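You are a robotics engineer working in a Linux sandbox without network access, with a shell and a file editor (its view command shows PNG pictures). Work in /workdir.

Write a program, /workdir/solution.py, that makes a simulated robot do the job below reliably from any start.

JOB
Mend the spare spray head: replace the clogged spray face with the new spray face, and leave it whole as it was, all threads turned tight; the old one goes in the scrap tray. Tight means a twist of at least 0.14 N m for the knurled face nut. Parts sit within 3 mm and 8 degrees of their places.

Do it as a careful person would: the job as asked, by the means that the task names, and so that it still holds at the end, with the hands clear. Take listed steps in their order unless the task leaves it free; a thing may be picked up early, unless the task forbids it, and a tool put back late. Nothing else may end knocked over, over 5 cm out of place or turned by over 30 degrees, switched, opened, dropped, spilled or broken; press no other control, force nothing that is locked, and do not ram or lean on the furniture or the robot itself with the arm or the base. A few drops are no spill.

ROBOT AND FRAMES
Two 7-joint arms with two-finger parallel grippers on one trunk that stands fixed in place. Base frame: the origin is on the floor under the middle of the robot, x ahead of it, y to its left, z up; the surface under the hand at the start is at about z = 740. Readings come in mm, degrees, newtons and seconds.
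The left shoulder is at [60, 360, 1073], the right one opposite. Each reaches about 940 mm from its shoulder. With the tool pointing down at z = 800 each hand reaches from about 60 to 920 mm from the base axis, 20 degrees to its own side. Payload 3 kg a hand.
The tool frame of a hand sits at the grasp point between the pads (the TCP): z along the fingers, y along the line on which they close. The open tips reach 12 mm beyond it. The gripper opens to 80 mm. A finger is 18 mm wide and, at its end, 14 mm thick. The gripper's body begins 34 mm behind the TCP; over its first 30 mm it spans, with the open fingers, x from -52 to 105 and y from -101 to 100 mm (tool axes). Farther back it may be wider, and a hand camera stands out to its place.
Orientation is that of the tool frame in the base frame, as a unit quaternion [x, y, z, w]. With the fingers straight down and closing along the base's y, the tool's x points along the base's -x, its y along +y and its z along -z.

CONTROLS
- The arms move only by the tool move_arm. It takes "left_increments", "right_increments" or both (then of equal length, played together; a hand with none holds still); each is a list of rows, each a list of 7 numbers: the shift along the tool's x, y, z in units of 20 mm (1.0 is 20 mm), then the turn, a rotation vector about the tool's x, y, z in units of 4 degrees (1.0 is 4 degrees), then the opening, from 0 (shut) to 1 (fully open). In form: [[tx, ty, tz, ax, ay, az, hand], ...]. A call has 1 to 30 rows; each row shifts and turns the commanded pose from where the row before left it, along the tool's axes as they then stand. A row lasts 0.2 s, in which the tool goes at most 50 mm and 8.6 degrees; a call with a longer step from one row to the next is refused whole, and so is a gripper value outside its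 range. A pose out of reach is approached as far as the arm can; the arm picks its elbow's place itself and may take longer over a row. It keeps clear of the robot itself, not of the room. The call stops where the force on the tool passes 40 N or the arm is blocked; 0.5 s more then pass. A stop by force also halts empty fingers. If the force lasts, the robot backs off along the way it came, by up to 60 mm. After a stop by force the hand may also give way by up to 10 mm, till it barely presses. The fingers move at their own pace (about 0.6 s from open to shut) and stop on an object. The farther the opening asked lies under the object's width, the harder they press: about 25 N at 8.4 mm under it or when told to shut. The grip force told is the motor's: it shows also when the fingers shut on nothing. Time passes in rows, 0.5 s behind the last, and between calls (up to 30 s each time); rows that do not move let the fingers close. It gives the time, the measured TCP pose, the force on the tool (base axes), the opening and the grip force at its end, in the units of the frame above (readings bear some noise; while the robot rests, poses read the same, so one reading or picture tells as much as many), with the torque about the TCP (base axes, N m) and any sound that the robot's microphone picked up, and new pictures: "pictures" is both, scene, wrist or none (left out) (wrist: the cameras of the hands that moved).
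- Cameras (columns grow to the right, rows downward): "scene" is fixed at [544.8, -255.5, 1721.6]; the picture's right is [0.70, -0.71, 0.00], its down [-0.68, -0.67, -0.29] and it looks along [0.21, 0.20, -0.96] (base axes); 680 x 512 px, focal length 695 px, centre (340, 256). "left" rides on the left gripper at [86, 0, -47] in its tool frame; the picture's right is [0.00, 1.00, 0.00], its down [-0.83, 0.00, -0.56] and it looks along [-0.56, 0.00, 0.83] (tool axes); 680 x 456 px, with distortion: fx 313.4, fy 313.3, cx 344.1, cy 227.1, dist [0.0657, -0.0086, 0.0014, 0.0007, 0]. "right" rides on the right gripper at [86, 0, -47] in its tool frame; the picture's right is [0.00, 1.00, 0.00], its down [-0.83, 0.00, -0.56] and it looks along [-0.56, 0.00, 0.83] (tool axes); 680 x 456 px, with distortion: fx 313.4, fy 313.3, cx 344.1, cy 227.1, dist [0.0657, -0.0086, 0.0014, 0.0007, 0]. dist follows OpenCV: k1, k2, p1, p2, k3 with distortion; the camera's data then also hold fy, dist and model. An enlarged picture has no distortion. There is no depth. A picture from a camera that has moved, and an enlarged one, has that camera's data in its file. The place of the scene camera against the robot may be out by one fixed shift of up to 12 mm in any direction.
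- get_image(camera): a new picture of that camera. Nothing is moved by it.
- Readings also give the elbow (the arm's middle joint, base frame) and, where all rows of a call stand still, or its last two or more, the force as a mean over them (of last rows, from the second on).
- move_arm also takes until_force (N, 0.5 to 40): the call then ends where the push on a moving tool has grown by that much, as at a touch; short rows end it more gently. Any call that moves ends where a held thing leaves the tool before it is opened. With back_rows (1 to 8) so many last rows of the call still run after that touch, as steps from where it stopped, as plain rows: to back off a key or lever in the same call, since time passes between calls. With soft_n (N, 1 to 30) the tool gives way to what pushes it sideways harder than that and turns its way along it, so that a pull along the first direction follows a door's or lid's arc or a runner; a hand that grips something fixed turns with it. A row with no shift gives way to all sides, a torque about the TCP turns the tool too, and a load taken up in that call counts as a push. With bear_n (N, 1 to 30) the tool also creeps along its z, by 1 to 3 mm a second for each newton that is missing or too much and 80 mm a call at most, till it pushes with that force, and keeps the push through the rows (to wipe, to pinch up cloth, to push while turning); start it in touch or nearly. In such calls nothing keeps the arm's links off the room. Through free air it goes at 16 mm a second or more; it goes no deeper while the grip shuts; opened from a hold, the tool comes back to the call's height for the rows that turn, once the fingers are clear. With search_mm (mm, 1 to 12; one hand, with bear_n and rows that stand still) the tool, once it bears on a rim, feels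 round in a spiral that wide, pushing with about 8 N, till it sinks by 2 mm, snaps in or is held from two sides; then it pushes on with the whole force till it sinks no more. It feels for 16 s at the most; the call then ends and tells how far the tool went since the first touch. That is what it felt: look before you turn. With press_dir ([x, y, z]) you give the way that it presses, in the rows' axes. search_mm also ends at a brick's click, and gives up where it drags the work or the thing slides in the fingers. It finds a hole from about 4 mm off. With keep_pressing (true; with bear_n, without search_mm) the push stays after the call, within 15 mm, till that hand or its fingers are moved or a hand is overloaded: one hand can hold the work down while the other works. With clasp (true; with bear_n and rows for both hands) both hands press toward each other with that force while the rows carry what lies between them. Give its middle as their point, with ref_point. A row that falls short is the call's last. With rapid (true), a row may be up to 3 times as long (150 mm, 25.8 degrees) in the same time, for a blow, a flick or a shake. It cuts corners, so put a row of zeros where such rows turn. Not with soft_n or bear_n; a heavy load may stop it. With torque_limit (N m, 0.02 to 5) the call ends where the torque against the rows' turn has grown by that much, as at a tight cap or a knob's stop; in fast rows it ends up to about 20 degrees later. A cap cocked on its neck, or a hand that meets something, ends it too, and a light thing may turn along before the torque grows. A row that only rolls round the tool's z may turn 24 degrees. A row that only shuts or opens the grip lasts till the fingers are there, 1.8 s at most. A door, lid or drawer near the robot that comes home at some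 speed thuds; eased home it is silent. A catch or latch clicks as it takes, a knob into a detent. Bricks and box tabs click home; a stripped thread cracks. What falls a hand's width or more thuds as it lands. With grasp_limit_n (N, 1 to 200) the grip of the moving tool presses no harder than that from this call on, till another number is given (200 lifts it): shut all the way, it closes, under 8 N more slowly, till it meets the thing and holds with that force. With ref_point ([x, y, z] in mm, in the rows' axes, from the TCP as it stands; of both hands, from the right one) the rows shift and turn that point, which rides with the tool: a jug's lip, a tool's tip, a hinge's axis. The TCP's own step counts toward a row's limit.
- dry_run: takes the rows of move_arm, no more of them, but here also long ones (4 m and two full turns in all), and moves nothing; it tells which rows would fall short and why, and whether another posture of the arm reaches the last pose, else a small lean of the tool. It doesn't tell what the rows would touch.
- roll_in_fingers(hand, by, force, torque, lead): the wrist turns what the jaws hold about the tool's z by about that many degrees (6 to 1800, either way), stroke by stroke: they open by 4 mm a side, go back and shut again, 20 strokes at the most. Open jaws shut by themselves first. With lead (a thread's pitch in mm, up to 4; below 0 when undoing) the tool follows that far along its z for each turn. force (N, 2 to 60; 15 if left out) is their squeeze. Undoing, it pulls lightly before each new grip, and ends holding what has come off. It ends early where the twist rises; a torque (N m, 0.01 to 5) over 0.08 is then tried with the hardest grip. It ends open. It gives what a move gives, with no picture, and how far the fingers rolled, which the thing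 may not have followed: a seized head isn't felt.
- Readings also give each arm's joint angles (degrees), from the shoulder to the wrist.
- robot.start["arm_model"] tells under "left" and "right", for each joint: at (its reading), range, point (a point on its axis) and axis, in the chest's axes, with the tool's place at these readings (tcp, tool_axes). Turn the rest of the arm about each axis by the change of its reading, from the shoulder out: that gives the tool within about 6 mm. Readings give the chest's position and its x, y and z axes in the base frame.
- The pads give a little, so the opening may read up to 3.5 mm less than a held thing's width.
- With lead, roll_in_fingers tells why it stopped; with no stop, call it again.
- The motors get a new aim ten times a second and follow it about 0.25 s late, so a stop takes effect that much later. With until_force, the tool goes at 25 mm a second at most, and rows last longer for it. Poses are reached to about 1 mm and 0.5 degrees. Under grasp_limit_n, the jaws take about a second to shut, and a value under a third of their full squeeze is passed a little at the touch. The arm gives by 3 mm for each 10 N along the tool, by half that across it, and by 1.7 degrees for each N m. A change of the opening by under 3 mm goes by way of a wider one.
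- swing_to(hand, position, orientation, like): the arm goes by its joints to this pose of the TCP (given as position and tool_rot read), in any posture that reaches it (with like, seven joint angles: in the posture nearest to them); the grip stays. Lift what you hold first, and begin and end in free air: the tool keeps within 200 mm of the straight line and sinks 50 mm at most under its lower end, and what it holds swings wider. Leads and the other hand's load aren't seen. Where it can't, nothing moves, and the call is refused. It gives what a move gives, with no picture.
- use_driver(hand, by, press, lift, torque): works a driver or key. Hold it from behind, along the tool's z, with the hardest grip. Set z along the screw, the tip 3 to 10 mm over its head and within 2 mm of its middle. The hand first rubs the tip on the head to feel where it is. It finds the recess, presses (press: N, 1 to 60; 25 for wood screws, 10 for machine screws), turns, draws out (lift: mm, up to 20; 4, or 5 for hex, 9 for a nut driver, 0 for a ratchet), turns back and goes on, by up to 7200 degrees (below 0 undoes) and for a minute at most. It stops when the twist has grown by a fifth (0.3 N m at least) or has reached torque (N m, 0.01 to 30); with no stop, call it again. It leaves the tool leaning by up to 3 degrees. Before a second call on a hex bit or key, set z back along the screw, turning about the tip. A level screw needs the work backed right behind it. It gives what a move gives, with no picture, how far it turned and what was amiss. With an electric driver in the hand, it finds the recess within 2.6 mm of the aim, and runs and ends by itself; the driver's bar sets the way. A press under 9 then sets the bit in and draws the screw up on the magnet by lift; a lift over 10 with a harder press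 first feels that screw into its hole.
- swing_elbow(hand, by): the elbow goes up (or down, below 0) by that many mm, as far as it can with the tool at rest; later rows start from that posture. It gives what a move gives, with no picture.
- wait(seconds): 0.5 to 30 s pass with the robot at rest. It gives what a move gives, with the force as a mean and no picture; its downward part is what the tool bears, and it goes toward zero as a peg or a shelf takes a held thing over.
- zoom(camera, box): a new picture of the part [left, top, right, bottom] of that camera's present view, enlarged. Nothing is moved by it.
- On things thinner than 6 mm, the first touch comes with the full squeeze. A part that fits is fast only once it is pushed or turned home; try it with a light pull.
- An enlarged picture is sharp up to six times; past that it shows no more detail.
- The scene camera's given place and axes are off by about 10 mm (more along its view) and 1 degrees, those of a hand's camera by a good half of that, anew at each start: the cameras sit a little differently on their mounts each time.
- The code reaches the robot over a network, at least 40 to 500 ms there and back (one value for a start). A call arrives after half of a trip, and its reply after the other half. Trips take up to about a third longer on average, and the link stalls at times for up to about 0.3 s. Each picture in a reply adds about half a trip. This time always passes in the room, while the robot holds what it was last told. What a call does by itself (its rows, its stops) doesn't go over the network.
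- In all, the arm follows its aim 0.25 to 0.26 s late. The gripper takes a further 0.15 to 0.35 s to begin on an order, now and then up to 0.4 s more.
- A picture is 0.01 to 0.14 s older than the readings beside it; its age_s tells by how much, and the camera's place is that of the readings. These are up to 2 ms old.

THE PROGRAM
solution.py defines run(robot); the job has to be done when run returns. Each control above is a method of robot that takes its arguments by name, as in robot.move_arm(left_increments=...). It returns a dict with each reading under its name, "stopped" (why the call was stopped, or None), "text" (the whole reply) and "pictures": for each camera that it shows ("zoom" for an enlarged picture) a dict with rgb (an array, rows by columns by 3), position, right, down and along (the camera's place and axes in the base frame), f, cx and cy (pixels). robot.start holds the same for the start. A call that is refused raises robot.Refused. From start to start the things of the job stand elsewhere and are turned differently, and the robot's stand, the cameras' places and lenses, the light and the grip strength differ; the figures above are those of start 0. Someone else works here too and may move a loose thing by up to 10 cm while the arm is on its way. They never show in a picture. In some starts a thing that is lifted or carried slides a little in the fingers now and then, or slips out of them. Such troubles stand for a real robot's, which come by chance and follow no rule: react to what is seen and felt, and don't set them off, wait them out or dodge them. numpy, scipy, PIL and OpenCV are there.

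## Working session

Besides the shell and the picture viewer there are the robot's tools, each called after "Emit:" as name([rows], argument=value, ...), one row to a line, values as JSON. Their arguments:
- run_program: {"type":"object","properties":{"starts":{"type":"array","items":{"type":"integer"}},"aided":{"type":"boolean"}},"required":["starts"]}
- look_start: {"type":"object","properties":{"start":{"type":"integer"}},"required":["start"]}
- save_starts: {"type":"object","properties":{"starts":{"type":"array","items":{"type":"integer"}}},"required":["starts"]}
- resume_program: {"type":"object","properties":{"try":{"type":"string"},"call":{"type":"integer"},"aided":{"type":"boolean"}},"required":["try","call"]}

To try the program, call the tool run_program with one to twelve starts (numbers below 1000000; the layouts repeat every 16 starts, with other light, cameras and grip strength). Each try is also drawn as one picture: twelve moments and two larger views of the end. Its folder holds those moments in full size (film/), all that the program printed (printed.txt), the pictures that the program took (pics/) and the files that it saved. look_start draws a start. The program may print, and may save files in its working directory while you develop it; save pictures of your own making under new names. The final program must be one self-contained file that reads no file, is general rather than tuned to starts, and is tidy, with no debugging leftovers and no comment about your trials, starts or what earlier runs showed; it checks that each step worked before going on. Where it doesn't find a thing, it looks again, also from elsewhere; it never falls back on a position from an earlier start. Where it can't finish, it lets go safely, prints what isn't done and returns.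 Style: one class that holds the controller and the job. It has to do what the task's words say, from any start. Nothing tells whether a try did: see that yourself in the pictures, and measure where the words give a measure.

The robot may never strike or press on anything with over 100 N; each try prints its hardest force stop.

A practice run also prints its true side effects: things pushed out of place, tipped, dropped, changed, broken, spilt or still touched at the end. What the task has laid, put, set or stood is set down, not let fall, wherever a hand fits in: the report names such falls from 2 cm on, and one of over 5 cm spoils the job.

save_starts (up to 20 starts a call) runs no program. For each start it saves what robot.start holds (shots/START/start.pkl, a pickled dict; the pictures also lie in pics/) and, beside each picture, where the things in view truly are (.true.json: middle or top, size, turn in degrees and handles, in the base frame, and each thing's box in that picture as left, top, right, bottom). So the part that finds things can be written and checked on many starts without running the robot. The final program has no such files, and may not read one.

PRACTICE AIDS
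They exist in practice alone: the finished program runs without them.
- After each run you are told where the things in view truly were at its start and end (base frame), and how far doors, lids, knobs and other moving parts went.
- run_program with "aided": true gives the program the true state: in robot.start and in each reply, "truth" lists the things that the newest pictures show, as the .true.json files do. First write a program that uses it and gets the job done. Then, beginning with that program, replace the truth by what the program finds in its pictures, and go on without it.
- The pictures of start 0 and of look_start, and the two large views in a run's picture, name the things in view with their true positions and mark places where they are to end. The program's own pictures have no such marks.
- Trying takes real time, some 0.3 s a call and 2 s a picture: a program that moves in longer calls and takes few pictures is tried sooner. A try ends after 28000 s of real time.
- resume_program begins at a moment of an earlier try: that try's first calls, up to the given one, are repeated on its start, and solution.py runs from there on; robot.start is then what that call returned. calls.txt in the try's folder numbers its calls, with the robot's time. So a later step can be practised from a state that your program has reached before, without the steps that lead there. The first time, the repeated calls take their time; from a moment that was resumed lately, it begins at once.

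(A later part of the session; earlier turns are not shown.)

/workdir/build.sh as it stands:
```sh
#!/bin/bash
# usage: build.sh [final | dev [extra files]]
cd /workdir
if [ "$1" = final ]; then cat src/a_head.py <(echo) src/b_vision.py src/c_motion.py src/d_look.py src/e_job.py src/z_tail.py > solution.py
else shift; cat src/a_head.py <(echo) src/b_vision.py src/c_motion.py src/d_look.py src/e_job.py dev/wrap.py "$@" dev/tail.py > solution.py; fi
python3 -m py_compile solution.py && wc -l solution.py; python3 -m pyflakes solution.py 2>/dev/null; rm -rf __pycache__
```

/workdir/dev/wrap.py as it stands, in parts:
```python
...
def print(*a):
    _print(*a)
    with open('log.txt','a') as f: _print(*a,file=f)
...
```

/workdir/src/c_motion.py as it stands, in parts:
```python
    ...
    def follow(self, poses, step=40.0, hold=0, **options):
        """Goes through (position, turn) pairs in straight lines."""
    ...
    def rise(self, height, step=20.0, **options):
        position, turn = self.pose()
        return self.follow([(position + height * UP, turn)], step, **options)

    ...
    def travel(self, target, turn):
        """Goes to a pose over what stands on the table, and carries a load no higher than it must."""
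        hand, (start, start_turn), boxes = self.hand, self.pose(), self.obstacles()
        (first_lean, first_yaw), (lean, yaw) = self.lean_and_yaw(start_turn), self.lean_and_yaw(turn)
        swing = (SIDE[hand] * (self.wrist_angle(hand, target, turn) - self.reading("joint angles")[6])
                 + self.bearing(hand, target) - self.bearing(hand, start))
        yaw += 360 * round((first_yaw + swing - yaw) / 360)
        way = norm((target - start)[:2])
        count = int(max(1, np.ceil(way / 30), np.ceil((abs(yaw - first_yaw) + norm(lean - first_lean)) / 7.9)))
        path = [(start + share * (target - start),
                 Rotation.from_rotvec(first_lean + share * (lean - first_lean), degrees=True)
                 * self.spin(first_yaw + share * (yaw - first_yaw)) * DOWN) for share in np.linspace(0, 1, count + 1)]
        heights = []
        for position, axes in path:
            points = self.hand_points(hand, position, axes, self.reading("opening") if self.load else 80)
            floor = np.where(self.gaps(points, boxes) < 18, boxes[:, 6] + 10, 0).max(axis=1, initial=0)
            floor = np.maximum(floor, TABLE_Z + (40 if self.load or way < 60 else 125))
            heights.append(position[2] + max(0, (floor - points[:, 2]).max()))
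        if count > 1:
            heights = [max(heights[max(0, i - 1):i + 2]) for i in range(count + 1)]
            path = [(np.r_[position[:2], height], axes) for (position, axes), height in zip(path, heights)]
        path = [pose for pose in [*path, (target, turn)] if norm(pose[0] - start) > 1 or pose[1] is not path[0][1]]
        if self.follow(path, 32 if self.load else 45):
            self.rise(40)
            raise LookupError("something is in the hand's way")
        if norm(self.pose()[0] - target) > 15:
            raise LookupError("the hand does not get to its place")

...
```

Emit:
resume_program(try="041_start48008", call=169)

```text
start 48008: the program ran to its end; ended at 292 s after 0 calls; force stops 0; side effects: sh bumper is still touched; picture: runs/047_start48008/film.png
truly, at the start (base frame, mm): spare spray valve middle [639.0, -39.0, 791.0], turned -65.0 degrees; new spray face middle [589.0, 192.0, 746.0], turned 18.0 degrees; bumper ring middle [622.0, -3.0, 820.0], turned -65.0 degrees; knurled face nut middle [622.0, -3.0, 840.0], turned -65.0 degrees; clogged spray face middle [622.0, -3.0, 824.0], turned -65.0 degrees; scrap top [733.0, -261.0, 744.0], turned -94.0 degrees; scrap tray middle [733.0, -261.0, 756.0], turned -94.0 degrees; spare parts pan middle [705.0, 200.0, 747.0], turned -90.0 degrees
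truly, at the end (base frame, mm): spare spray valve middle [638.0, -39.0, 791.0], turned -64.0 degrees; new spray face middle [622.0, -3.0, 824.0], turned -130.0 degrees; bumper ring middle [623.0, -3.0, 843.0], turned -50.0 degrees; knurled face nut middle [501.0, 99.0, 750.0], turned -118.0 degrees; clogged spray face middle [738.0, -266.0, 750.0], turned -64.0 degrees; scrap top [733.0, -261.0, 744.0], turned -94.0 degrees; spare parts pan middle [705.0, 200.0, 747.0], turned -90.0 degrees; scrap tray middle [733.0, -261.0, 756.0], turned -94.0 degrees; spray head leaflet middle [931.0, 22.0, 873.0], turned -86.0 degrees; blue tape gun middle [663.0, 695.0, 769.0], turned 5.0 degrees
stopped in row 3 (right hand): the force on the tool changed by as much as was asked; the commanded pose now lies on the row's line, as far along as the tool got
time: 292.4
right_position: [621.2, -3.9, 843.6]
right_contact_force: [-1.2, -1.0, 0.4]
right_torque: [-0.02, 0.0, 0.02]
right_opening: 58.2
right_grasp_force: 27.9
stopped in row 3 (right hand): the force on the tool changed by as much as was asked; the commanded pose now lies on the row's line, as far along as the tool got
```

Emit:
resume_program(try="041_start48008", call=187)

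```text
start 48008: the program ran to its end; ended at 325 s after 0 calls; force stops 0; side effects: sh nut is still touched; picture: runs/048_start48008/film.png
truly, at the start (base frame, mm): spare spray valve middle [639.0, -39.0, 791.0], turned -65.0 degrees; new spray face middle [589.0, 192.0, 746.0], turned 18.0 degrees; bumper ring middle [622.0, -3.0, 820.0], turned -65.0 degrees; knurled face nut middle [622.0, -3.0, 840.0], turned -65.0 degrees; clogged spray face middle [622.0, -3.0, 824.0], turned -65.0 degrees; scrap top [733.0, -261.0, 744.0], turned -94.0 degrees; scrap tray middle [733.0, -261.0, 756.0], turned -94.0 degrees; spare parts pan middle [705.0, 200.0, 747.0], turned -90.0 degrees
truly, at the end (base frame, mm): spare spray valve middle [638.0, -39.0, 791.0], turned -64.0 degrees; new spray face middle [621.0, -3.0, 824.0], turned -131.0 degrees; bumper ring middle [621.0, -3.0, 820.0], turned -50.0 degrees; knurled face nut middle [621.0, -3.0, 846.0], turned 19.0 degrees; clogged spray face middle [738.0, -266.0, 750.0], turned -64.0 degrees; scrap top [733.0, -261.0, 744.0], turned -94.0 degrees; spare parts pan middle [705.0, 200.0, 747.0], turned -90.0 degrees; scrap tray middle [733.0, -261.0, 756.0], turned -94.0 degrees; spray head leaflet middle [931.0, 22.0, 873.0], turned -86.0 degrees; blue tape gun middle [663.0, 695.0, 769.0], turned 5.0 degrees
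stopped in row 3 (right hand): it sank and bears again, or is held from two sides; the commanded pose is now the measured one
time: 325.3
right_position: [619.8, -3.3, 856.9]
right_contact_force: [0.5, -0.8, 0.8]
right_mean force: [-0.37, -0.59, 6.2]
right_torque: [-0.04, -0.08, 0.0]
right_opening: 21.1
right_grasp_force: 27.9
the right tool went since the first touch: [-3.8, 1.3, -5.7]
stopped in row 3 (right hand): it sank and bears again, or is held from two sides; the commanded pose is now the measured one
```

```bash
cd /workdir; ./build.sh final; diff solution.py dev/final_v2.py && echo same
```

```text
1430 solution.py
same
```

```bash
cd /workdir; grep -ho "stopped in row [0-9]* ([a-z]* hand): [^;|]*" runs/*/log.txt | sed 's/stopped in row [0-9]* ([a-z]* hand): //' | sed 's/[0-9.]\+/N/g' | cut -c1-90 | sort | uniq -c | sort -rn | head -20; awk '{d=$2-p; p=$2; if($4!="zoom") printf "%s:%.1f ", $1, d; else printf "Z "}' runs/041_start48008/calls.txt
```

```text
    698 the force on the tool changed by as much as was asked
    189 the torque grew by the amount asked
    101 it sank and bears again, or is held from two sides
     41 the held thing left the tool
      1 the arm was blocked
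1:1.4 2:0.1 3:3.3 4:1.6 5:0.1 6:4.6 Z Z 9:4.8 10:4.6 Z 12:2.8 Z 14:2.8 Z 16:2.4 Z 18:6.1 19:4.4 Z 21:2.8 Z 23:2.7 Z 25:2.4 Z 27:11.9 Z 29:1.1 30:1.6 31:0.8 32:1.7 33:2.6 34:1.2 35:2.6 36:1.2 37:2.6 38:1.2 39:2.8 40:1.2 41:2.6 42:1.5 43:2.8 44:0.9 45:1.2 46:2.6 47:1.2 48:2.8 49:1.2 50:2.6 51:1.4 52:2.6 53:0.8 54:0.8 55:1.2 56:2.6 57:1.7 58:2.8 59:1.2 60:2.5 61:1.7 62:0.9 63:1.7 64:2.8 65:1.2 66:2.6 67:1.6 68:1.0 69:1.6 70:2.7 71:0.8 72:1.4 73:2.6 74:1.6 75:1.0 76:3.1 77:2.0 78:2.1 79:1.2 80:1.2 81:4.1 Z 83:1.6 84:2.0 85:0.8 86:1.7 87:1.6 88:1.6 89:2.5 90:1.9 91:2.3 92:1.2 93:1.2 94:2.5 Z 96:1.6 97:1.4 98:0.9 99:0.8 100:0.8 101:0.8 102:2.1 103:1.6 104:1.4 105:3.5 106:2.0 107:2.1 108:1.2 109:1.2 110:1.4 111:0.1 Z 113:5.3 Z 115:1.5 Z 117:1.5 118:1.4 119:0.9 120:1.7 121:1.0 122:4.8 Z Z 125:1.7 126:0.8 127:0.8 128:0.8 129:0.8 130:2.8 131:2.2 132:1.6 133:1.2 134:1.5 Z 136:2.6 Z 138:1.7 139:2.0 140:1.6 141:1.4 142:0.9 143:1.1 144:3.2 Z 146:3.9 Z 148:4.3 Z 150:4.5 151:1.6 Z 153:3.9 Z 155:7.4 Z 157:1.6 158:2.1 159:0.8 160:0.8 161:0.8 162:1.7 163:1.0 164:2.8 Z Z 167:2.6 168:0.7 169:1.3 170:5.2 171:2.2 172:1.6 173:1.3 174:2.7 Z 176:1.6 177:1.6 178:0.8 179:1.2 180:1.0 181:4.7 Z Z 184:1.7 185:0.8 186:1.3 187:4.8 188:2.2 189:0.8 190:2.6 191:1.6 192:2.8 193:0.8 194:0.8 195:1.0 196:3.2 197:1.6 198:2.8 199:1.2 200:3.1 201:1.7 202:2.5 203:0.8 204:1.2 205:2.7 206:1.7 207:2.8 208:1.2 209:2.6 210:1.4 211:2.6 212:1.1 213:2.7 214:1.6 215:2.6 216:0.8 217:0.8 218:1.2 219:2.6 220:2.0 221:2.8 222:1.2 223:2.5 224:1.0 225:2.2 226:0.8 227:0.8 228:1.2 229:1.1 230:1.1 231:1.0 232:4.6 233:1.2 234:1.3 235:0.8 236:1.4 237:2.6 238:1.7 239:2.9 240:0.8 241:1.2 242:0.9 243:1.2 244:0.8 245:0.8 246:1.2 247:1.1 248:1.1 249:1.1 250:2.5 251:1.1 252:1.1 253:1.1 254:2.6 255:1.1 256:1.0 257:0.8 258:1.7 259:2.3 260:1.0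 261:1.0 262:5.4 
```

```bash
cd /workdir; grep -n "arm was blocked" -B4 -A2 runs/*/log.txt | cut -c1-250; cat > solution.py <<'EOF'
def run(robot):
    print(robot.start.get("stopped"), robot.start["right_position"], robot.start["right_contact_force"])
EOF
```

```text
runs/011_start2/log.txt-84-  . t112 n26 r 555.0,-201.0,915.2 e0.0,0.1,0 F0.7,-1.0,-0.3 Tz0.02 o45.8 g31.3 j55,132,32  spare spr[712, 36, 791]y-125t0 new spray[554, -201, 908]y104t180
runs/011_start2/log.txt-85-. t116 n15 l 379.5,519.2,1000.1 e0.2,0.0,-0 F0.6,0.3,0.3 Tz0.0 o79.5 g0.1 j-25,158,-14  spare spr[712, 36, 791]y-125t0
runs/011_start2/log.txt-86-> park
runs/011_start2/log.txt-87- > set_down {hand=right position=[560.6, -200.0, 738.8] room=20}
runs/011_start2/log.txt:88:  . t126 n49 r 559.0,-199.0,1028.5 e179.4,-0.3,5 F0.2,-0.3,0.1 Tz-0.01 o45.8 g31.8 j54,111,-63 the right wrist leant on something, up to 26 N | stopped in row 13 (right hand): the arm was blocked; the commanded pose is now 
runs/011_start2/log.txt-89-  . t127 n2 r 560.4,-200.6,1068.6 e179.4,-0.2,5 F0.1,-0.3,0.0 Tz-0.02 o45.8 g31.6 j57,115,-63  spare spr[712, 36, 791]y-125t0 new spray[560, -200, 1076]y-99t0
runs/011_start2/log.txt-90-FAIL something is in the hand's way Traceback (most recent call last):
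```

Emit:
resume_program(try="041_start48008", call=196)

```text
start 48008: the program ran to its end; ended at 340 s after 0 calls; force stops 0; side effects: sh nut is still touched; picture: runs/049_start48008/film.png
truly, at the start (base frame, mm): spare spray valve middle [639.0, -39.0, 791.0], turned -65.0 degrees; new spray face middle [589.0, 192.0, 746.0], turned 18.0 degrees; bumper ring middle [622.0, -3.0, 820.0], turned -65.0 degrees; knurled face nut middle [622.0, -3.0, 840.0], turned -65.0 degrees; clogged spray face middle [622.0, -3.0, 824.0], turned -65.0 degrees; scrap top [733.0, -261.0, 744.0], turned -94.0 degrees; scrap tray middle [733.0, -261.0, 756.0], turned -94.0 degrees; spare parts pan middle [705.0, 200.0, 747.0], turned -90.0 degrees
truly, at the end (base frame, mm): spare spray valve middle [638.0, -39.0, 791.0], turned -64.0 degrees; new spray face middle [621.0, -3.0, 824.0], turned -131.0 degrees; bumper ring middle [621.0, -3.0, 820.0], turned -50.0 degrees; knurled face nut middle [621.0, -3.0, 845.0], turned -100.0 degrees; clogged spray face middle [738.0, -266.0, 750.0], turned -64.0 degrees; scrap top [733.0, -261.0, 744.0], turned -94.0 degrees; spare parts pan middle [705.0, 200.0, 747.0], turned -90.0 degrees; scrap tray middle [733.0, -261.0, 756.0], turned -94.0 degrees; spray head leaflet middle [931.0, 22.0, 873.0], turned -86.0 degrees; blue tape gun middle [663.0, 695.0, 769.0], turned 5.0 degrees
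None [621.1, -3.4, 855.7] [2.7, 1.7, 0.0]
```

Emit:
resume_program(try="041_start48008", call=195)

```text
start 48008: the program ran to its end; ended at 338 s after 0 calls; force stops 0; side effects: sh nut is still touched; picture: runs/050_start48008/film.png
truly, at the start (base frame, mm): spare spray valve middle [639.0, -39.0, 791.0], turned -65.0 degrees; new spray face middle [589.0, 192.0, 746.0], turned 18.0 degrees; bumper ring middle [622.0, -3.0, 820.0], turned -65.0 degrees; knurled face nut middle [622.0, -3.0, 840.0], turned -65.0 degrees; clogged spray face middle [622.0, -3.0, 824.0], turned -65.0 degrees; scrap top [733.0, -261.0, 744.0], turned -94.0 degrees; scrap tray middle [733.0, -261.0, 756.0], turned -94.0 degrees; spare parts pan middle [705.0, 200.0, 747.0], turned -90.0 degrees
truly, at the end (base frame, mm): spare spray valve middle [638.0, -39.0, 791.0], turned -64.0 degrees; new spray face middle [621.0, -3.0, 824.0], turned -131.0 degrees; bumper ring middle [621.0, -3.0, 820.0], turned -50.0 degrees; knurled face nut middle [621.0, -3.0, 846.0], turned 140.0 degrees; clogged spray face middle [738.0, -266.0, 750.0], turned -64.0 degrees; scrap top [733.0, -261.0, 744.0], turned -94.0 degrees; spare parts pan middle [705.0, 200.0, 747.0], turned -90.0 degrees; scrap tray middle [733.0, -261.0, 756.0], turned -94.0 degrees; spray head leaflet middle [931.0, 22.0, 873.0], turned -86.0 degrees; blue tape gun middle [663.0, 695.0, 769.0], turned 5.0 degrees
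None [620.6, -3.1, 856.4] [-0.6, -0.2, 0.4]
```

```bash
cd /workdir; ./build.sh final; diff solution.py dev/final_v2.py && echo same
```

```text
1430 solution.py
same
```

```bash
cd /workdir; for f in $(grep -l "stops so far" runs/*/printed.txt runs/*/log.txt 2>/dev/null | head -6); do echo "== $f"; grep -n -m1 "stops so far" -B4 $f | cut -c1-330; done
```

```text
== runs/007_start1/printed.txt
1-start t181 p610.0,-50.7,910.7 e0.1,0.1,0 F-0.9,-0.2,-0.2 Tz0.01 o0.0 g0.1 j3,7=11,42 2.41 times; it has an f, cx and cy of its own spare spr[613, -88, 791]y-86t0 bumper ri[507, 141, 754]y99t180 knurled f[480, 40, 750]y105t0 clogged s[610, -49, 824]y-86t0
2-   settle [1.0, 0.6]
3:hover [0, 0, 0] t183 p610.5,-48.7,857.8 e0.2,-0.2,-0 F1.3,-0.2,-0.2 Tz-0.01 o0.0 g0.1 j3,7=10,42 stops so far: 1, the hardest at 40 N clogged s[610, -49, 824]y-86t0
== runs/007_start1/log.txt
1-start t181 p610.0,-50.7,910.7 e0.1,0.1,0 F-0.9,-0.2,-0.2 Tz0.01 o0.0 g0.1 j3,7=11,42 2.41 times; it has an f, cx and cy of its own spare spr[613, -88, 791]y-86t0 bumper ri[507, 141, 754]y99t180 knurled f[480, 40, 750]y105t0 clogged s[610, -49, 824]y-86t0
2-   settle [1.0, 0.6]
3:hover [0, 0, 0] t183 p610.5,-48.7,857.8 e0.2,-0.2,-0 F1.3,-0.2,-0.2 Tz-0.01 o0.0 g0.1 j3,7=10,42 stops so far: 1, the hardest at 40 N clogged s[610, -49, 824]y-86t0
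```

```bash
cd /workdir; cat > solution.py <<'EOF'
def run(robot):
    print(robot.start.get("stopped"), robot.start["right_position"], robot.start["right_contact_force"])
EOF
```

```text
(no output)
```

Emit:
resume_program(try="041_start48008", call=167)

```text
start 48008: the program ran to its end; ended at 290 s after 0 calls; force stops 0; side effects: sh bumper is still touched; picture: runs/051_start48008/film.png
truly, at the start (base frame, mm): spare spray valve middle [639.0, -39.0, 791.0], turned -65.0 degrees; new spray face middle [589.0, 192.0, 746.0], turned 18.0 degrees; bumper ring middle [622.0, -3.0, 820.0], turned -65.0 degrees; knurled face nut middle [622.0, -3.0, 840.0], turned -65.0 degrees; clogged spray face middle [622.0, -3.0, 824.0], turned -65.0 degrees; scrap top [733.0, -261.0, 744.0], turned -94.0 degrees; scrap tray middle [733.0, -261.0, 756.0], turned -94.0 degrees; spare parts pan middle [705.0, 200.0, 747.0], turned -90.0 degrees
truly, at the end (base frame, mm): spare spray valve middle [638.0, -39.0, 791.0], turned -64.0 degrees; new spray face middle [622.0, -3.0, 824.0], turned -130.0 degrees; bumper ring middle [624.0, -4.0, 847.0], turned -49.0 degrees; knurled face nut middle [501.0, 99.0, 750.0], turned -118.0 degrees; clogged spray face middle [738.0, -266.0, 750.0], turned -64.0 degrees; scrap top [733.0, -261.0, 744.0], turned -94.0 degrees; spare parts pan middle [705.0, 200.0, 747.0], turned -90.0 degrees; scrap tray middle [733.0, -261.0, 756.0], turned -94.0 degrees; spray head leaflet middle [931.0, 22.0, 873.0], turned -86.0 degrees; blue tape gun middle [663.0, 695.0, 769.0], turned 5.0 degrees
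None [622.9, -4.6, 847.6] [-1.0, -0.8, -0.2]
```

```bash
cd /workdir; ./build.sh final; diff solution.py dev/final_v2.py && echo same
```

```text
1430 solution.py
same
```

```bash
cd /workdir; cat > solution.py <<'EOF'
def run(robot):
    print(robot.start.get("stopped"), robot.start["right_position"], robot.start["right_contact_force"], robot.start["right_opening"])
EOF
```

```text
(no output)
```

Emit:
resume_program(try="041_start48008", call=136)

```text
start 48008: the program ran to its end; ended at 238 s after 0 calls; force stops 0; side effects: none; picture: runs/052_start48008/film.png
truly, at the start (base frame, mm): spare spray valve middle [639.0, -39.0, 791.0], turned -65.0 degrees; new spray face middle [589.0, 192.0, 746.0], turned 18.0 degrees; bumper ring middle [622.0, -3.0, 820.0], turned -65.0 degrees; knurled face nut middle [622.0, -3.0, 840.0], turned -65.0 degrees; clogged spray face middle [622.0, -3.0, 824.0], turned -65.0 degrees; scrap top [733.0, -261.0, 744.0], turned -94.0 degrees; scrap tray middle [733.0, -261.0, 756.0], turned -94.0 degrees; spare parts pan middle [705.0, 200.0, 747.0], turned -90.0 degrees
truly, at the end (base frame, mm): spare spray valve middle [638.0, -39.0, 791.0], turned -64.0 degrees; new spray face middle [622.0, -3.0, 824.0], turned -130.0 degrees; bumper ring middle [500.0, -95.0, 754.0], turned -64.0 degrees; knurled face nut middle [501.0, 99.0, 750.0], turned -118.0 degrees; clogged spray face middle [738.0, -266.0, 750.0], turned -64.0 degrees; scrap top [733.0, -261.0, 744.0], turned -94.0 degrees; scrap tray middle [733.0, -261.0, 756.0], turned -94.0 degrees; blue tape gun middle [663.0, 695.0, 769.0], turned 5.0 degrees; spare parts pan middle [705.0, 200.0, 747.0], turned -90.0 degrees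; spray head leaflet middle [931.0, 22.0, 873.0], turned -86.0 degrees
None [498.5, -97.7, 817.1] [-1.0, -0.8, 0.3] 79.8
```

Emit:
resume_program(try="041_start48008", call=138)

```text
start 48008: the program ran to its end; ended at 239 s after 0 calls; force stops 0; side effects: none; picture: runs/053_start48008/film.png
truly, at the start (base frame, mm): spare spray valve middle [639.0, -39.0, 791.0], turned -65.0 degrees; new spray face middle [589.0, 192.0, 746.0], turned 18.0 degrees; bumper ring middle [622.0, -3.0, 820.0], turned -65.0 degrees; knurled face nut middle [622.0, -3.0, 840.0], turned -65.0 degrees; clogged spray face middle [622.0, -3.0, 824.0], turned -65.0 degrees; scrap top [733.0, -261.0, 744.0], turned -94.0 degrees; scrap tray middle [733.0, -261.0, 756.0], turned -94.0 degrees; spare parts pan middle [705.0, 200.0, 747.0], turned -90.0 degrees
truly, at the end (base frame, mm): spare spray valve middle [638.0, -39.0, 791.0], turned -64.0 degrees; new spray face middle [622.0, -3.0, 824.0], turned -130.0 degrees; bumper ring middle [485.0, 0.0, 754.0], turned -62.0 degrees; knurled face nut middle [501.0, 99.0, 750.0], turned -118.0 degrees; clogged spray face middle [738.0, -266.0, 750.0], turned -64.0 degrees; scrap top [733.0, -261.0, 744.0], turned -94.0 degrees; scrap tray middle [733.0, -261.0, 756.0], turned -94.0 degrees; spare parts pan middle [705.0, 200.0, 747.0], turned -90.0 degrees; blue tape gun middle [663.0, 695.0, 769.0], turned 5.0 degrees; spray head leaflet middle [931.0, 22.0, 873.0], turned -86.0 degrees
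None [500.0, -99.0, 787.5] [-1.1, -0.9, 0.1] 79.8
```

Emit:
resume_program(try="041_start48008", call=139)

```text
start 48008: the program ran to its end; ended at 241 s after 0 calls; force stops 0; side effects: none; picture: runs/054_start48008/film.png
truly, at the start (base frame, mm): spare spray valve middle [639.0, -39.0, 791.0], turned -65.0 degrees; new spray face middle [589.0, 192.0, 746.0], turned 18.0 degrees; bumper ring middle [622.0, -3.0, 820.0], turned -65.0 degrees; knurled face nut middle [622.0, -3.0, 840.0], turned -65.0 degrees; clogged spray face middle [622.0, -3.0, 824.0], turned -65.0 degrees; scrap top [733.0, -261.0, 744.0], turned -94.0 degrees; scrap tray middle [733.0, -261.0, 756.0], turned -94.0 degrees; spare parts pan middle [705.0, 200.0, 747.0], turned -90.0 degrees
truly, at the end (base frame, mm): spare spray valve middle [638.0, -39.0, 791.0], turned -64.0 degrees; new spray face middle [622.0, -3.0, 824.0], turned -130.0 degrees; bumper ring middle [485.0, 0.0, 754.0], turned -62.0 degrees; knurled face nut middle [501.0, 99.0, 750.0], turned -118.0 degrees; clogged spray face middle [738.0, -266.0, 750.0], turned -64.0 degrees; scrap top [733.0, -261.0, 744.0], turned -94.0 degrees; scrap tray middle [733.0, -261.0, 756.0], turned -94.0 degrees; spare parts pan middle [705.0, 200.0, 747.0], turned -90.0 degrees; blue tape gun middle [663.0, 695.0, 769.0], turned 5.0 degrees; spray head leaflet middle [931.0, 22.0, 873.0], turned -86.0 degrees
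None [500.4, -98.9, 755.5] [-0.9, -1.1, 0.1] 79.8
```

```bash
cd /workdir; ./build.sh final; diff solution.py dev/final_v2.py && echo same
```

```text
1430 solution.py
same
```

```bash
cd /workdir; cp -r src dev/src_v2; python3 - <<'EOF'
p='src/c_motion.py'; s=open(p).read()
old='''        if self.follow(path, 32 if self.load else 45):
            self.rise(40)
'''
new='''        if self.follow(path, 32 if self.load else 45):
            if "left the tool" in self.state["stopped"]:
                return self.travel(target, turn)
            self.rise(40)
'''
assert s.count(old)==1
s=s.replace(old,new)
old='''"""Goes to a pose over what stands on the table, and carries a load no higher than it must."""'''
new='''"""Goes to a pose over what stands on the table, and carries a load no higher than it must.
        A stop that only tells of a lost load is no obstacle."""'''
assert s.count(old)==1
s=s.replace(old,new)
open(p,'w').write(s)
EOF
sed -i 's/src\/a_head.py <(echo) /src\/a_head.py /' build.sh; ./build.sh final; diff dev/final_v2.py solution.py; cp solution.py dev/final_v3.py; python3 -c "print([(n,n%16) for n in (60012,61005,62014,63007,64000,65009,66002,67011,68004,69013,70006,71015)])"
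```

```text
1432 solution.py
109d108
< 
688c687,688
<         """Goes to a pose over what stands on the table, and carries a load no higher than it must."""
---
>         """Goes to a pose over what stands on the table, and carries a load no higher than it must.
>         A stop that only tells of a lost load is no obstacle."""
709a710,711
>             if "left the tool" in self.state["stopped"]:
>                 return self.travel(target, turn)
[(60012, 12), (61005, 13), (62014, 14), (63007, 15), (64000, 0), (65009, 1), (66002, 2), (67011, 3), (68004, 4), (69013, 5), (70006, 6), (71015, 7)]
```

Emit:
run_program(starts=[60012,61005,62014,63007,64000,65009,66002,67011,68004,69013,70006,71015])

```text
start 60012: the program ran to its end; ended at 455 s after 267 calls; force stops 0; side effects: none; picture: runs/055_start60012/film.png
truly, at the start (base frame, mm): spare spray valve middle [797.0, -91.0, 791.0], turned -101.0 degrees; new spray face middle [671.0, 155.0, 746.0], turned 144.0 degrees; bumper ring middle [805.0, -52.0, 820.0], turned -101.0 degrees; knurled face nut middle [805.0, -52.0, 840.0], turned -101.0 degrees; clogged spray face middle [805.0, -52.0, 824.0], turned -101.0 degrees; scrap top [813.0, -326.0, 744.0], turned -79.0 degrees; spare parts pan middle [805.0, 150.0, 747.0], turned -90.0 degrees
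truly, at the end (base frame, mm): spare spray valve middle [781.0, -94.0, 791.0], turned -94.0 degrees; new spray face middle [784.0, -54.0, 824.0], turned 73.0 degrees; bumper ring middle [784.0, -54.0, 820.0], turned -104.0 degrees; knurled face nut middle [784.0, -54.0, 840.0], turned -144.0 degrees; clogged spray face middle [821.0, -327.0, 750.0], turned -87.0 degrees; scrap top [813.0, -326.0, 744.0], turned -79.0 degrees; blue tape gun middle [763.0, 645.0, 769.0], turned 5.0 degrees
truly, parts that move: brown carton right bottom flap turns from 90 (shut) to 0 (open) degrees: -0 at the start, -0 to -0 on the way, -0 at the end
Trying again: the bumper ring has left the fingers.

start 61005: the program ran to its end; ended at 422 s after 243 calls; force stops 0; side effects: none; picture: runs/055_start61005/film.png
truly, at the start (base frame, mm): spare spray valve middle [666.0, -79.0, 791.0], turned -52.0 degrees; new spray face middle [708.0, 144.0, 750.0], turned 89.0 degrees; bumper ring middle [642.0, -48.0, 820.0], turned -52.0 degrees; knurled face nut middle [642.0, -48.0, 840.0], turned -52.0 degrees; clogged spray face middle [642.0, -48.0, 824.0], turned -52.0 degrees; scrap top [749.0, -323.0, 744.0], turned -106.0 degrees; spare parts pan middle [755.0, 150.0, 747.0], turned -90.0 degrees; scrap tray middle [749.0, -323.0, 756.0], turned -106.0 degrees
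truly, at the end (base frame, mm): spare spray valve middle [666.0, -79.0, 791.0], turned -52.0 degrees; new spray face middle [642.0, -47.0, 824.0], turned 17.0 degrees; bumper ring middle [642.0, -47.0, 820.0], turned -73.0 degrees; knurled face nut middle [642.0, -47.0, 840.0], turned -102.0 degrees; clogged spray face middle [755.0, -325.0, 750.0], turned -51.0 degrees; scrap top [749.0, -323.0, 744.0], turned -106.0 degrees; blue tape gun middle [714.0, 645.0, 769.0], turned 5.0 degrees; scrap tray middle [749.0, -323.0, 756.0], turned -106.0 degrees; brown carton right bottom flap middle [595.0, 843.0, 744.0], turned to -0.0 degrees (shut 90.0, open 0.0)
truly, parts that move: brown carton right bottom flap turns from 90 (shut) to 0 (open) degrees: -0 at the start, -0 to -0 on the way, -0 at the end

start 62014: the program ran to its end; ended at 411 s after 252 calls; force stops 0; side effects: none; picture: runs/055_start62014/film.png
truly, at the start (base frame, mm): spare spray valve middle [650.0, 7.0, 791.0], turned -109.0 degrees; new spray face middle [789.0, 256.0, 750.0], turned 108.0 degrees; bumper ring middle [663.0, 45.0, 820.0], turned -109.0 degrees; knurled face nut middle [663.0, 45.0, 840.0], turned -109.0 degrees; clogged spray face middle [663.0, 45.0, 824.0], turned -109.0 degrees; scrap top [771.0, -202.0, 744.0], turned -83.0 degrees; scrap tray middle [771.0, -202.0, 756.0], turned -83.0 degrees; spare parts pan middle [755.0, 250.0, 747.0], turned -90.0 degrees
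truly, at the end (base frame, mm): spare spray valve middle [650.0, 7.0, 791.0], turned -109.0 degrees; new spray face middle [663.0, 46.0, 824.0], turned 78.0 degrees; bumper ring middle [663.0, 45.0, 820.0], turned -86.0 degrees; knurled face nut middle [663.0, 45.0, 840.0], turned -144.0 degrees; clogged spray face middle [778.0, -202.0, 750.0], turned -128.0 degrees; scrap top [771.0, -202.0, 744.0], turned -83.0 degrees; blue tape gun middle [713.0, 745.0, 769.0], turned 5.0 degrees

start 63007: the program ran to its end; ended at 418 s after 243 calls; force stops 0; side effects: none; picture: runs/055_start63007/film.png
truly, at the start (base frame, mm): spare spray valve middle [589.0, 114.0, 791.0], turned -84.0 degrees; new spray face middle [738.0, 139.0, 746.0], turned 5.0 degrees; bumper ring middle [585.0, 154.0, 820.0], turned -84.0 degrees; knurled face nut middle [585.0, 154.0, 840.0], turned -84.0 degrees; clogged spray face middle [585.0, 154.0, 824.0], turned -84.0 degrees; scrap top [689.0, -116.0, 744.0], turned -119.0 degrees; spare parts pan middle [638.0, 350.0, 747.0], turned -89.0 degrees; scrap tray middle [689.0, -116.0, 756.0], turned -119.0 degrees; spray head leaflet middle [920.0, 178.0, 873.0], turned -81.0 degrees
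truly, at the end (base frame, mm): spare spray valve middle [589.0, 115.0, 791.0], turned -84.0 degrees; new spray face middle [585.0, 155.0, 824.0], turned -17.0 degrees; bumper ring middle [585.0, 154.0, 820.0], turned -72.0 degrees; knurled face nut middle [585.0, 154.0, 840.0], turned 169.0 degrees; clogged spray face middle [685.0, -117.0, 750.0], turned -85.0 degrees; scrap top [689.0, -116.0, 744.0], turned -119.0 degrees; spare parts pan middle [638.0, 350.0, 747.0], turned -89.0 degrees; blue tape gun middle [614.0, 845.0, 769.0], turned 5.0 degrees
Trying again: the bumper ring has left the fingers.

start 64000: the program ran to its end; ended at 501 s after 249 calls; force stops 0; side effects: none; picture: runs/055_start64000/film.png
truly, at the start (base frame, mm): spare spray valve middle [690.0, -105.0, 791.0], turned -81.0 degrees; new spray face middle [833.0, -25.0, 746.0], turned 1.0 degrees; bumper ring middle [683.0, -66.0, 820.0], turned -81.0 degrees; knurled face nut middle [683.0, -66.0, 840.0], turned -81.0 degrees; clogged spray face middle [683.0, -66.0, 824.0], turned -81.0 degrees; scrap top [819.0, -314.0, 744.0], turned -118.0 degrees; spare parts pan middle [805.0, 150.0, 747.0], turned -90.0 degrees
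truly, at the end (base frame, mm): spare spray valve middle [689.0, -105.0, 791.0], turned -80.0 degrees; new spray face middle [683.0, -66.0, 824.0], turned -111.0 degrees; bumper ring middle [682.0, -66.0, 820.0], turned -85.0 degrees; knurled face nut middle [682.0, -66.0, 840.0], turned -135.0 degrees; clogged spray face middle [826.0, -318.0, 750.0], turned -101.0 degrees; scrap top [819.0, -314.0, 744.0], turned -118.0 degrees; blue tape gun middle [764.0, 645.0, 769.0], turned 5.0 degrees

start 65009: the program ran to its end; ended at 414 s after 242 calls; force stops 0; side effects: none; picture: runs/055_start65009/film.png
truly, at the start (base frame, mm): spare spray valve middle [613.0, -89.0, 791.0], turned -86.0 degrees; new spray face middle [731.0, -86.0, 746.0], turned -29.0 degrees; bumper ring middle [610.0, -49.0, 820.0], turned -86.0 degrees; knurled face nut middle [610.0, -49.0, 840.0], turned -86.0 degrees; clogged spray face middle [610.0, -49.0, 824.0], turned -86.0 degrees; scrap top [752.0, -329.0, 744.0], turned -106.0 degrees; scrap tray middle [752.0, -329.0, 756.0], turned -106.0 degrees; spare parts pan middle [705.0, 150.0, 747.0], turned -90.0 degrees
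truly, at the end (base frame, mm): spare spray valve middle [613.0, -89.0, 791.0], turned -85.0 degrees; new spray face middle [610.0, -49.0, 824.0], turned -178.0 degrees; bumper ring middle [610.0, -49.0, 820.0], turned -116.0 degrees; knurled face nut middle [610.0, -49.0, 840.0], turned -131.0 degrees; clogged spray face middle [758.0, -333.0, 750.0], turned -106.0 degrees; scrap top [752.0, -329.0, 744.0], turned -106.0 degrees; blue tape gun middle [663.0, 645.0, 769.0], turned 5.0 degrees; brown carton right bottom flap middle [545.0, 843.0, 744.0], turned to -0.0 degrees (shut 90.0, open 0.0); scrap tray middle [752.0, -329.0, 756.0], turned -106.0 degrees; brown carton back bottom flap middle [541.0, 878.0, 751.0], turned to 0.0 degrees (shut 90.0, open 0.0)
truly, parts that move: brown carton right bottom flap turns from 90 (shut) to 0 (open) degrees: -0 at the start, -0 to -0 on the way, -0 at the end; brown carton back bottom flap turns from 90 (shut) to 0 (open) degrees: 0 at the start, 0 to 0 on the way, 0 at the end

start 66002: the program ran to its end; ended at 464 s after 277 calls; force stops 0; side effects: none; picture: runs/055_start66002/film.png
truly, at the start (base frame, mm): spare spray valve middle [712.0, 36.0, 791.0], turned -125.0 degrees; new spray face middle [695.0, 229.0, 746.0], turned -14.0 degrees; bumper ring middle [735.0, 69.0, 820.0], turned -125.0 degrees; knurled face nut middle [735.0, 69.0, 840.0], turned -125.0 degrees; clogged spray face middle [735.0, 69.0, 824.0], turned -125.0 degrees; scrap top [800.0, -240.0, 744.0], turned -112.0 degrees; scrap tray middle [800.0, -240.0, 756.0], turned -112.0 degrees
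truly, at the end (base frame, mm): spare spray valve middle [712.0, 36.0, 791.0], turned -125.0 degrees; new spray face middle [735.0, 69.0, 824.0], turned -37.0 degrees; bumper ring middle [735.0, 69.0, 820.0], turned -88.0 degrees; knurled face nut middle [735.0, 69.0, 840.0], turned -131.0 degrees; clogged spray face middle [808.0, -241.0, 750.0], turned 174.0 degrees; scrap top [800.0, -240.0, 744.0], turned -112.0 degrees
Trying again: the new spray face has left the fingers.
Trying again: the knurled face nut has left the fingers.

start 67011: the program ran to its end; ended at 448 s after 255 calls; force stops 0; side effects: none; picture: runs/055_start67011/film.png
truly, at the start (base frame, mm): spare spray valve middle [706.0, 19.0, 791.0], turned -112.0 degrees; new spray face middle [793.0, 285.0, 750.0], turned 161.0 degrees; bumper ring middle [720.0, 56.0, 820.0], turned -112.0 degrees; knurled face nut middle [720.0, 56.0, 840.0], turned -112.0 degrees; clogged spray face middle [720.0, 56.0, 824.0], turned -112.0 degrees; scrap top [779.0, -205.0, 744.0], turned -76.0 degrees; scrap tray middle [779.0, -205.0, 756.0], turned -76.0 degrees; spare parts pan middle [755.0, 250.0, 747.0], turned -90.0 degrees
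truly, at the end (base frame, mm): spare spray valve middle [705.0, 19.0, 791.0], turned -111.0 degrees; new spray face middle [720.0, 56.0, 824.0], turned -172.0 degrees; bumper ring middle [720.0, 57.0, 820.0], turned -97.0 degrees; knurled face nut middle [720.0, 57.0, 840.0], turned 172.0 degrees; clogged spray face middle [784.0, -206.0, 750.0], turned -172.0 degrees; scrap top [779.0, -205.0, 744.0], turned -76.0 degrees; blue tape gun middle [714.0, 745.0, 769.0], turned 5.0 degrees

start 68004: the program ran to its end; ended at 410 s after 253 calls; force stops 0; side effects: none; picture: runs/055_start68004/film.png
truly, at the start (base frame, mm): spare spray valve middle [744.0, 125.0, 791.0], turned -83.0 degrees; new spray face middle [640.0, 273.0, 746.0], turned -14.0 degrees; bumper ring middle [739.0, 165.0, 820.0], turned -83.0 degrees; knurled face nut middle [739.0, 165.0, 840.0], turned -83.0 degrees; clogged spray face middle [739.0, 165.0, 824.0], turned -83.0 degrees; scrap top [776.0, -76.0, 744.0], turned -73.0 degrees; scrap tray middle [776.0, -76.0, 756.0], turned -73.0 degrees; spare parts pan middle [755.0, 350.0, 747.0], turned -90.0 degrees
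truly, at the end (base frame, mm): spare spray valve middle [744.0, 126.0, 791.0], turned -83.0 degrees; new spray face middle [740.0, 166.0, 824.0], turned 119.0 degrees; bumper ring middle [739.0, 165.0, 820.0], turned -89.0 degrees; knurled face nut middle [739.0, 165.0, 840.0], turned -19.0 degrees; clogged spray face middle [776.0, -76.0, 750.0], turned -155.0 degrees; scrap top [776.0, -76.0, 744.0], turned -73.0 degrees; spare parts pan middle [755.0, 350.0, 747.0], turned -90.0 degrees

start 69013: the program ran to its end; ended at 450 s after 280 calls; force stops 0; side effects: none; picture: runs/055_start69013/film.png
truly, at the start (base frame, mm): spare spray valve middle [682.0, 17.0, 791.0], turned -80.0 degrees; new spray face middle [840.0, -19.0, 746.0], turned -99.0 degrees; bumper ring middle [675.0, 56.0, 820.0], turned -80.0 degrees; knurled face nut middle [675.0, 56.0, 840.0], turned -80.0 degrees; clogged spray face middle [675.0, 56.0, 824.0], turned -80.0 degrees; scrap top [787.0, -198.0, 744.0], turned -59.0 degrees; spare parts pan middle [766.0, 250.0, 747.0], turned -91.0 degrees; scrap tray middle [787.0, -198.0, 756.0], turned -59.0 degrees
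truly, at the end (base frame, mm): spare spray valve middle [681.0, 17.0, 791.0], turned -80.0 degrees; new spray face middle [674.0, 57.0, 824.0], turned -115.0 degrees; bumper ring middle [674.0, 57.0, 820.0], turned -69.0 degrees; knurled face nut middle [674.0, 57.0, 840.0], turned -112.0 degrees; clogged spray face middle [791.0, -198.0, 750.0], turned -120.0 degrees; scrap top [787.0, -198.0, 744.0], turned -59.0 degrees; blue tape gun middle [713.0, 745.0, 769.0], turned 5.0 degrees
Trying again: the bumper ring has left the fingers.

start 70006: the program ran to its end; ended at 418 s after 246 calls; force stops 0; side effects: none; picture: runs/055_start70006/film.png
truly, at the start (base frame, mm): spare spray valve middle [654.0, 12.0, 791.0], turned -92.0 degrees; new spray face middle [776.0, 40.0, 746.0], turned 25.0 degrees; bumper ring middle [655.0, 52.0, 820.0], turned -92.0 degrees; knurled face nut middle [655.0, 52.0, 840.0], turned -92.0 degrees; clogged spray face middle [655.0, 52.0, 824.0], turned -92.0 degrees; scrap top [743.0, -182.0, 744.0], turned -97.0 degrees; spare parts pan middle [705.0, 250.0, 747.0], turned -90.0 degrees; scrap tray middle [743.0, -182.0, 756.0], turned -97.0 degrees
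truly, at the end (base frame, mm): spare spray valve middle [653.0, 12.0, 791.0], turned -92.0 degrees; new spray face middle [654.0, 52.0, 824.0], turned -164.0 degrees; bumper ring middle [654.0, 52.0, 820.0], turned -89.0 degrees; knurled face nut middle [654.0, 52.0, 840.0], turned -102.0 degrees; clogged spray face middle [747.0, -183.0, 750.0], turned -152.0 degrees; scrap top [743.0, -182.0, 744.0], turned -97.0 degrees; blue tape gun middle [663.0, 745.0, 769.0], turned 5.0 degrees; spare parts pan middle [705.0, 250.0, 747.0], turned -90.0 degrees

start 71015: the program ran to its end; ended at 455 s after 250 calls; force stops 0; side effects: none; picture: runs/055_start71015/film.png
truly, at the start (base frame, mm): spare spray valve middle [725.0, 65.0, 791.0], turned -123.0 degrees; new spray face middle [766.0, 349.0, 750.0], turned -165.0 degrees; bumper ring middle [746.0, 99.0, 820.0], turned -123.0 degrees; knurled face nut middle [746.0, 99.0, 840.0], turned -123.0 degrees; clogged spray face middle [746.0, 99.0, 824.0], turned -123.0 degrees; scrap top [794.0, -183.0, 744.0], turned -86.0 degrees; spare parts pan middle [755.0, 300.0, 747.0], turned -90.0 degrees; scrap tray middle [794.0, -183.0, 756.0], turned -86.0 degrees
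truly, at the end (base frame, mm): spare spray valve middle [724.0, 66.0, 791.0], turned -122.0 degrees; new spray face middle [746.0, 99.0, 824.0], turned -96.0 degrees; bumper ring middle [746.0, 100.0, 820.0], turned -95.0 degrees; knurled face nut middle [746.0, 100.0, 840.0], turned -126.0 degrees; clogged spray face middle [802.0, -186.0, 750.0], turned 177.0 degrees; scrap top [794.0, -183.0, 744.0], turned -86.0 degrees; spare parts pan middle [755.0, 300.0, 747.0], turned -90.0 degrees
```

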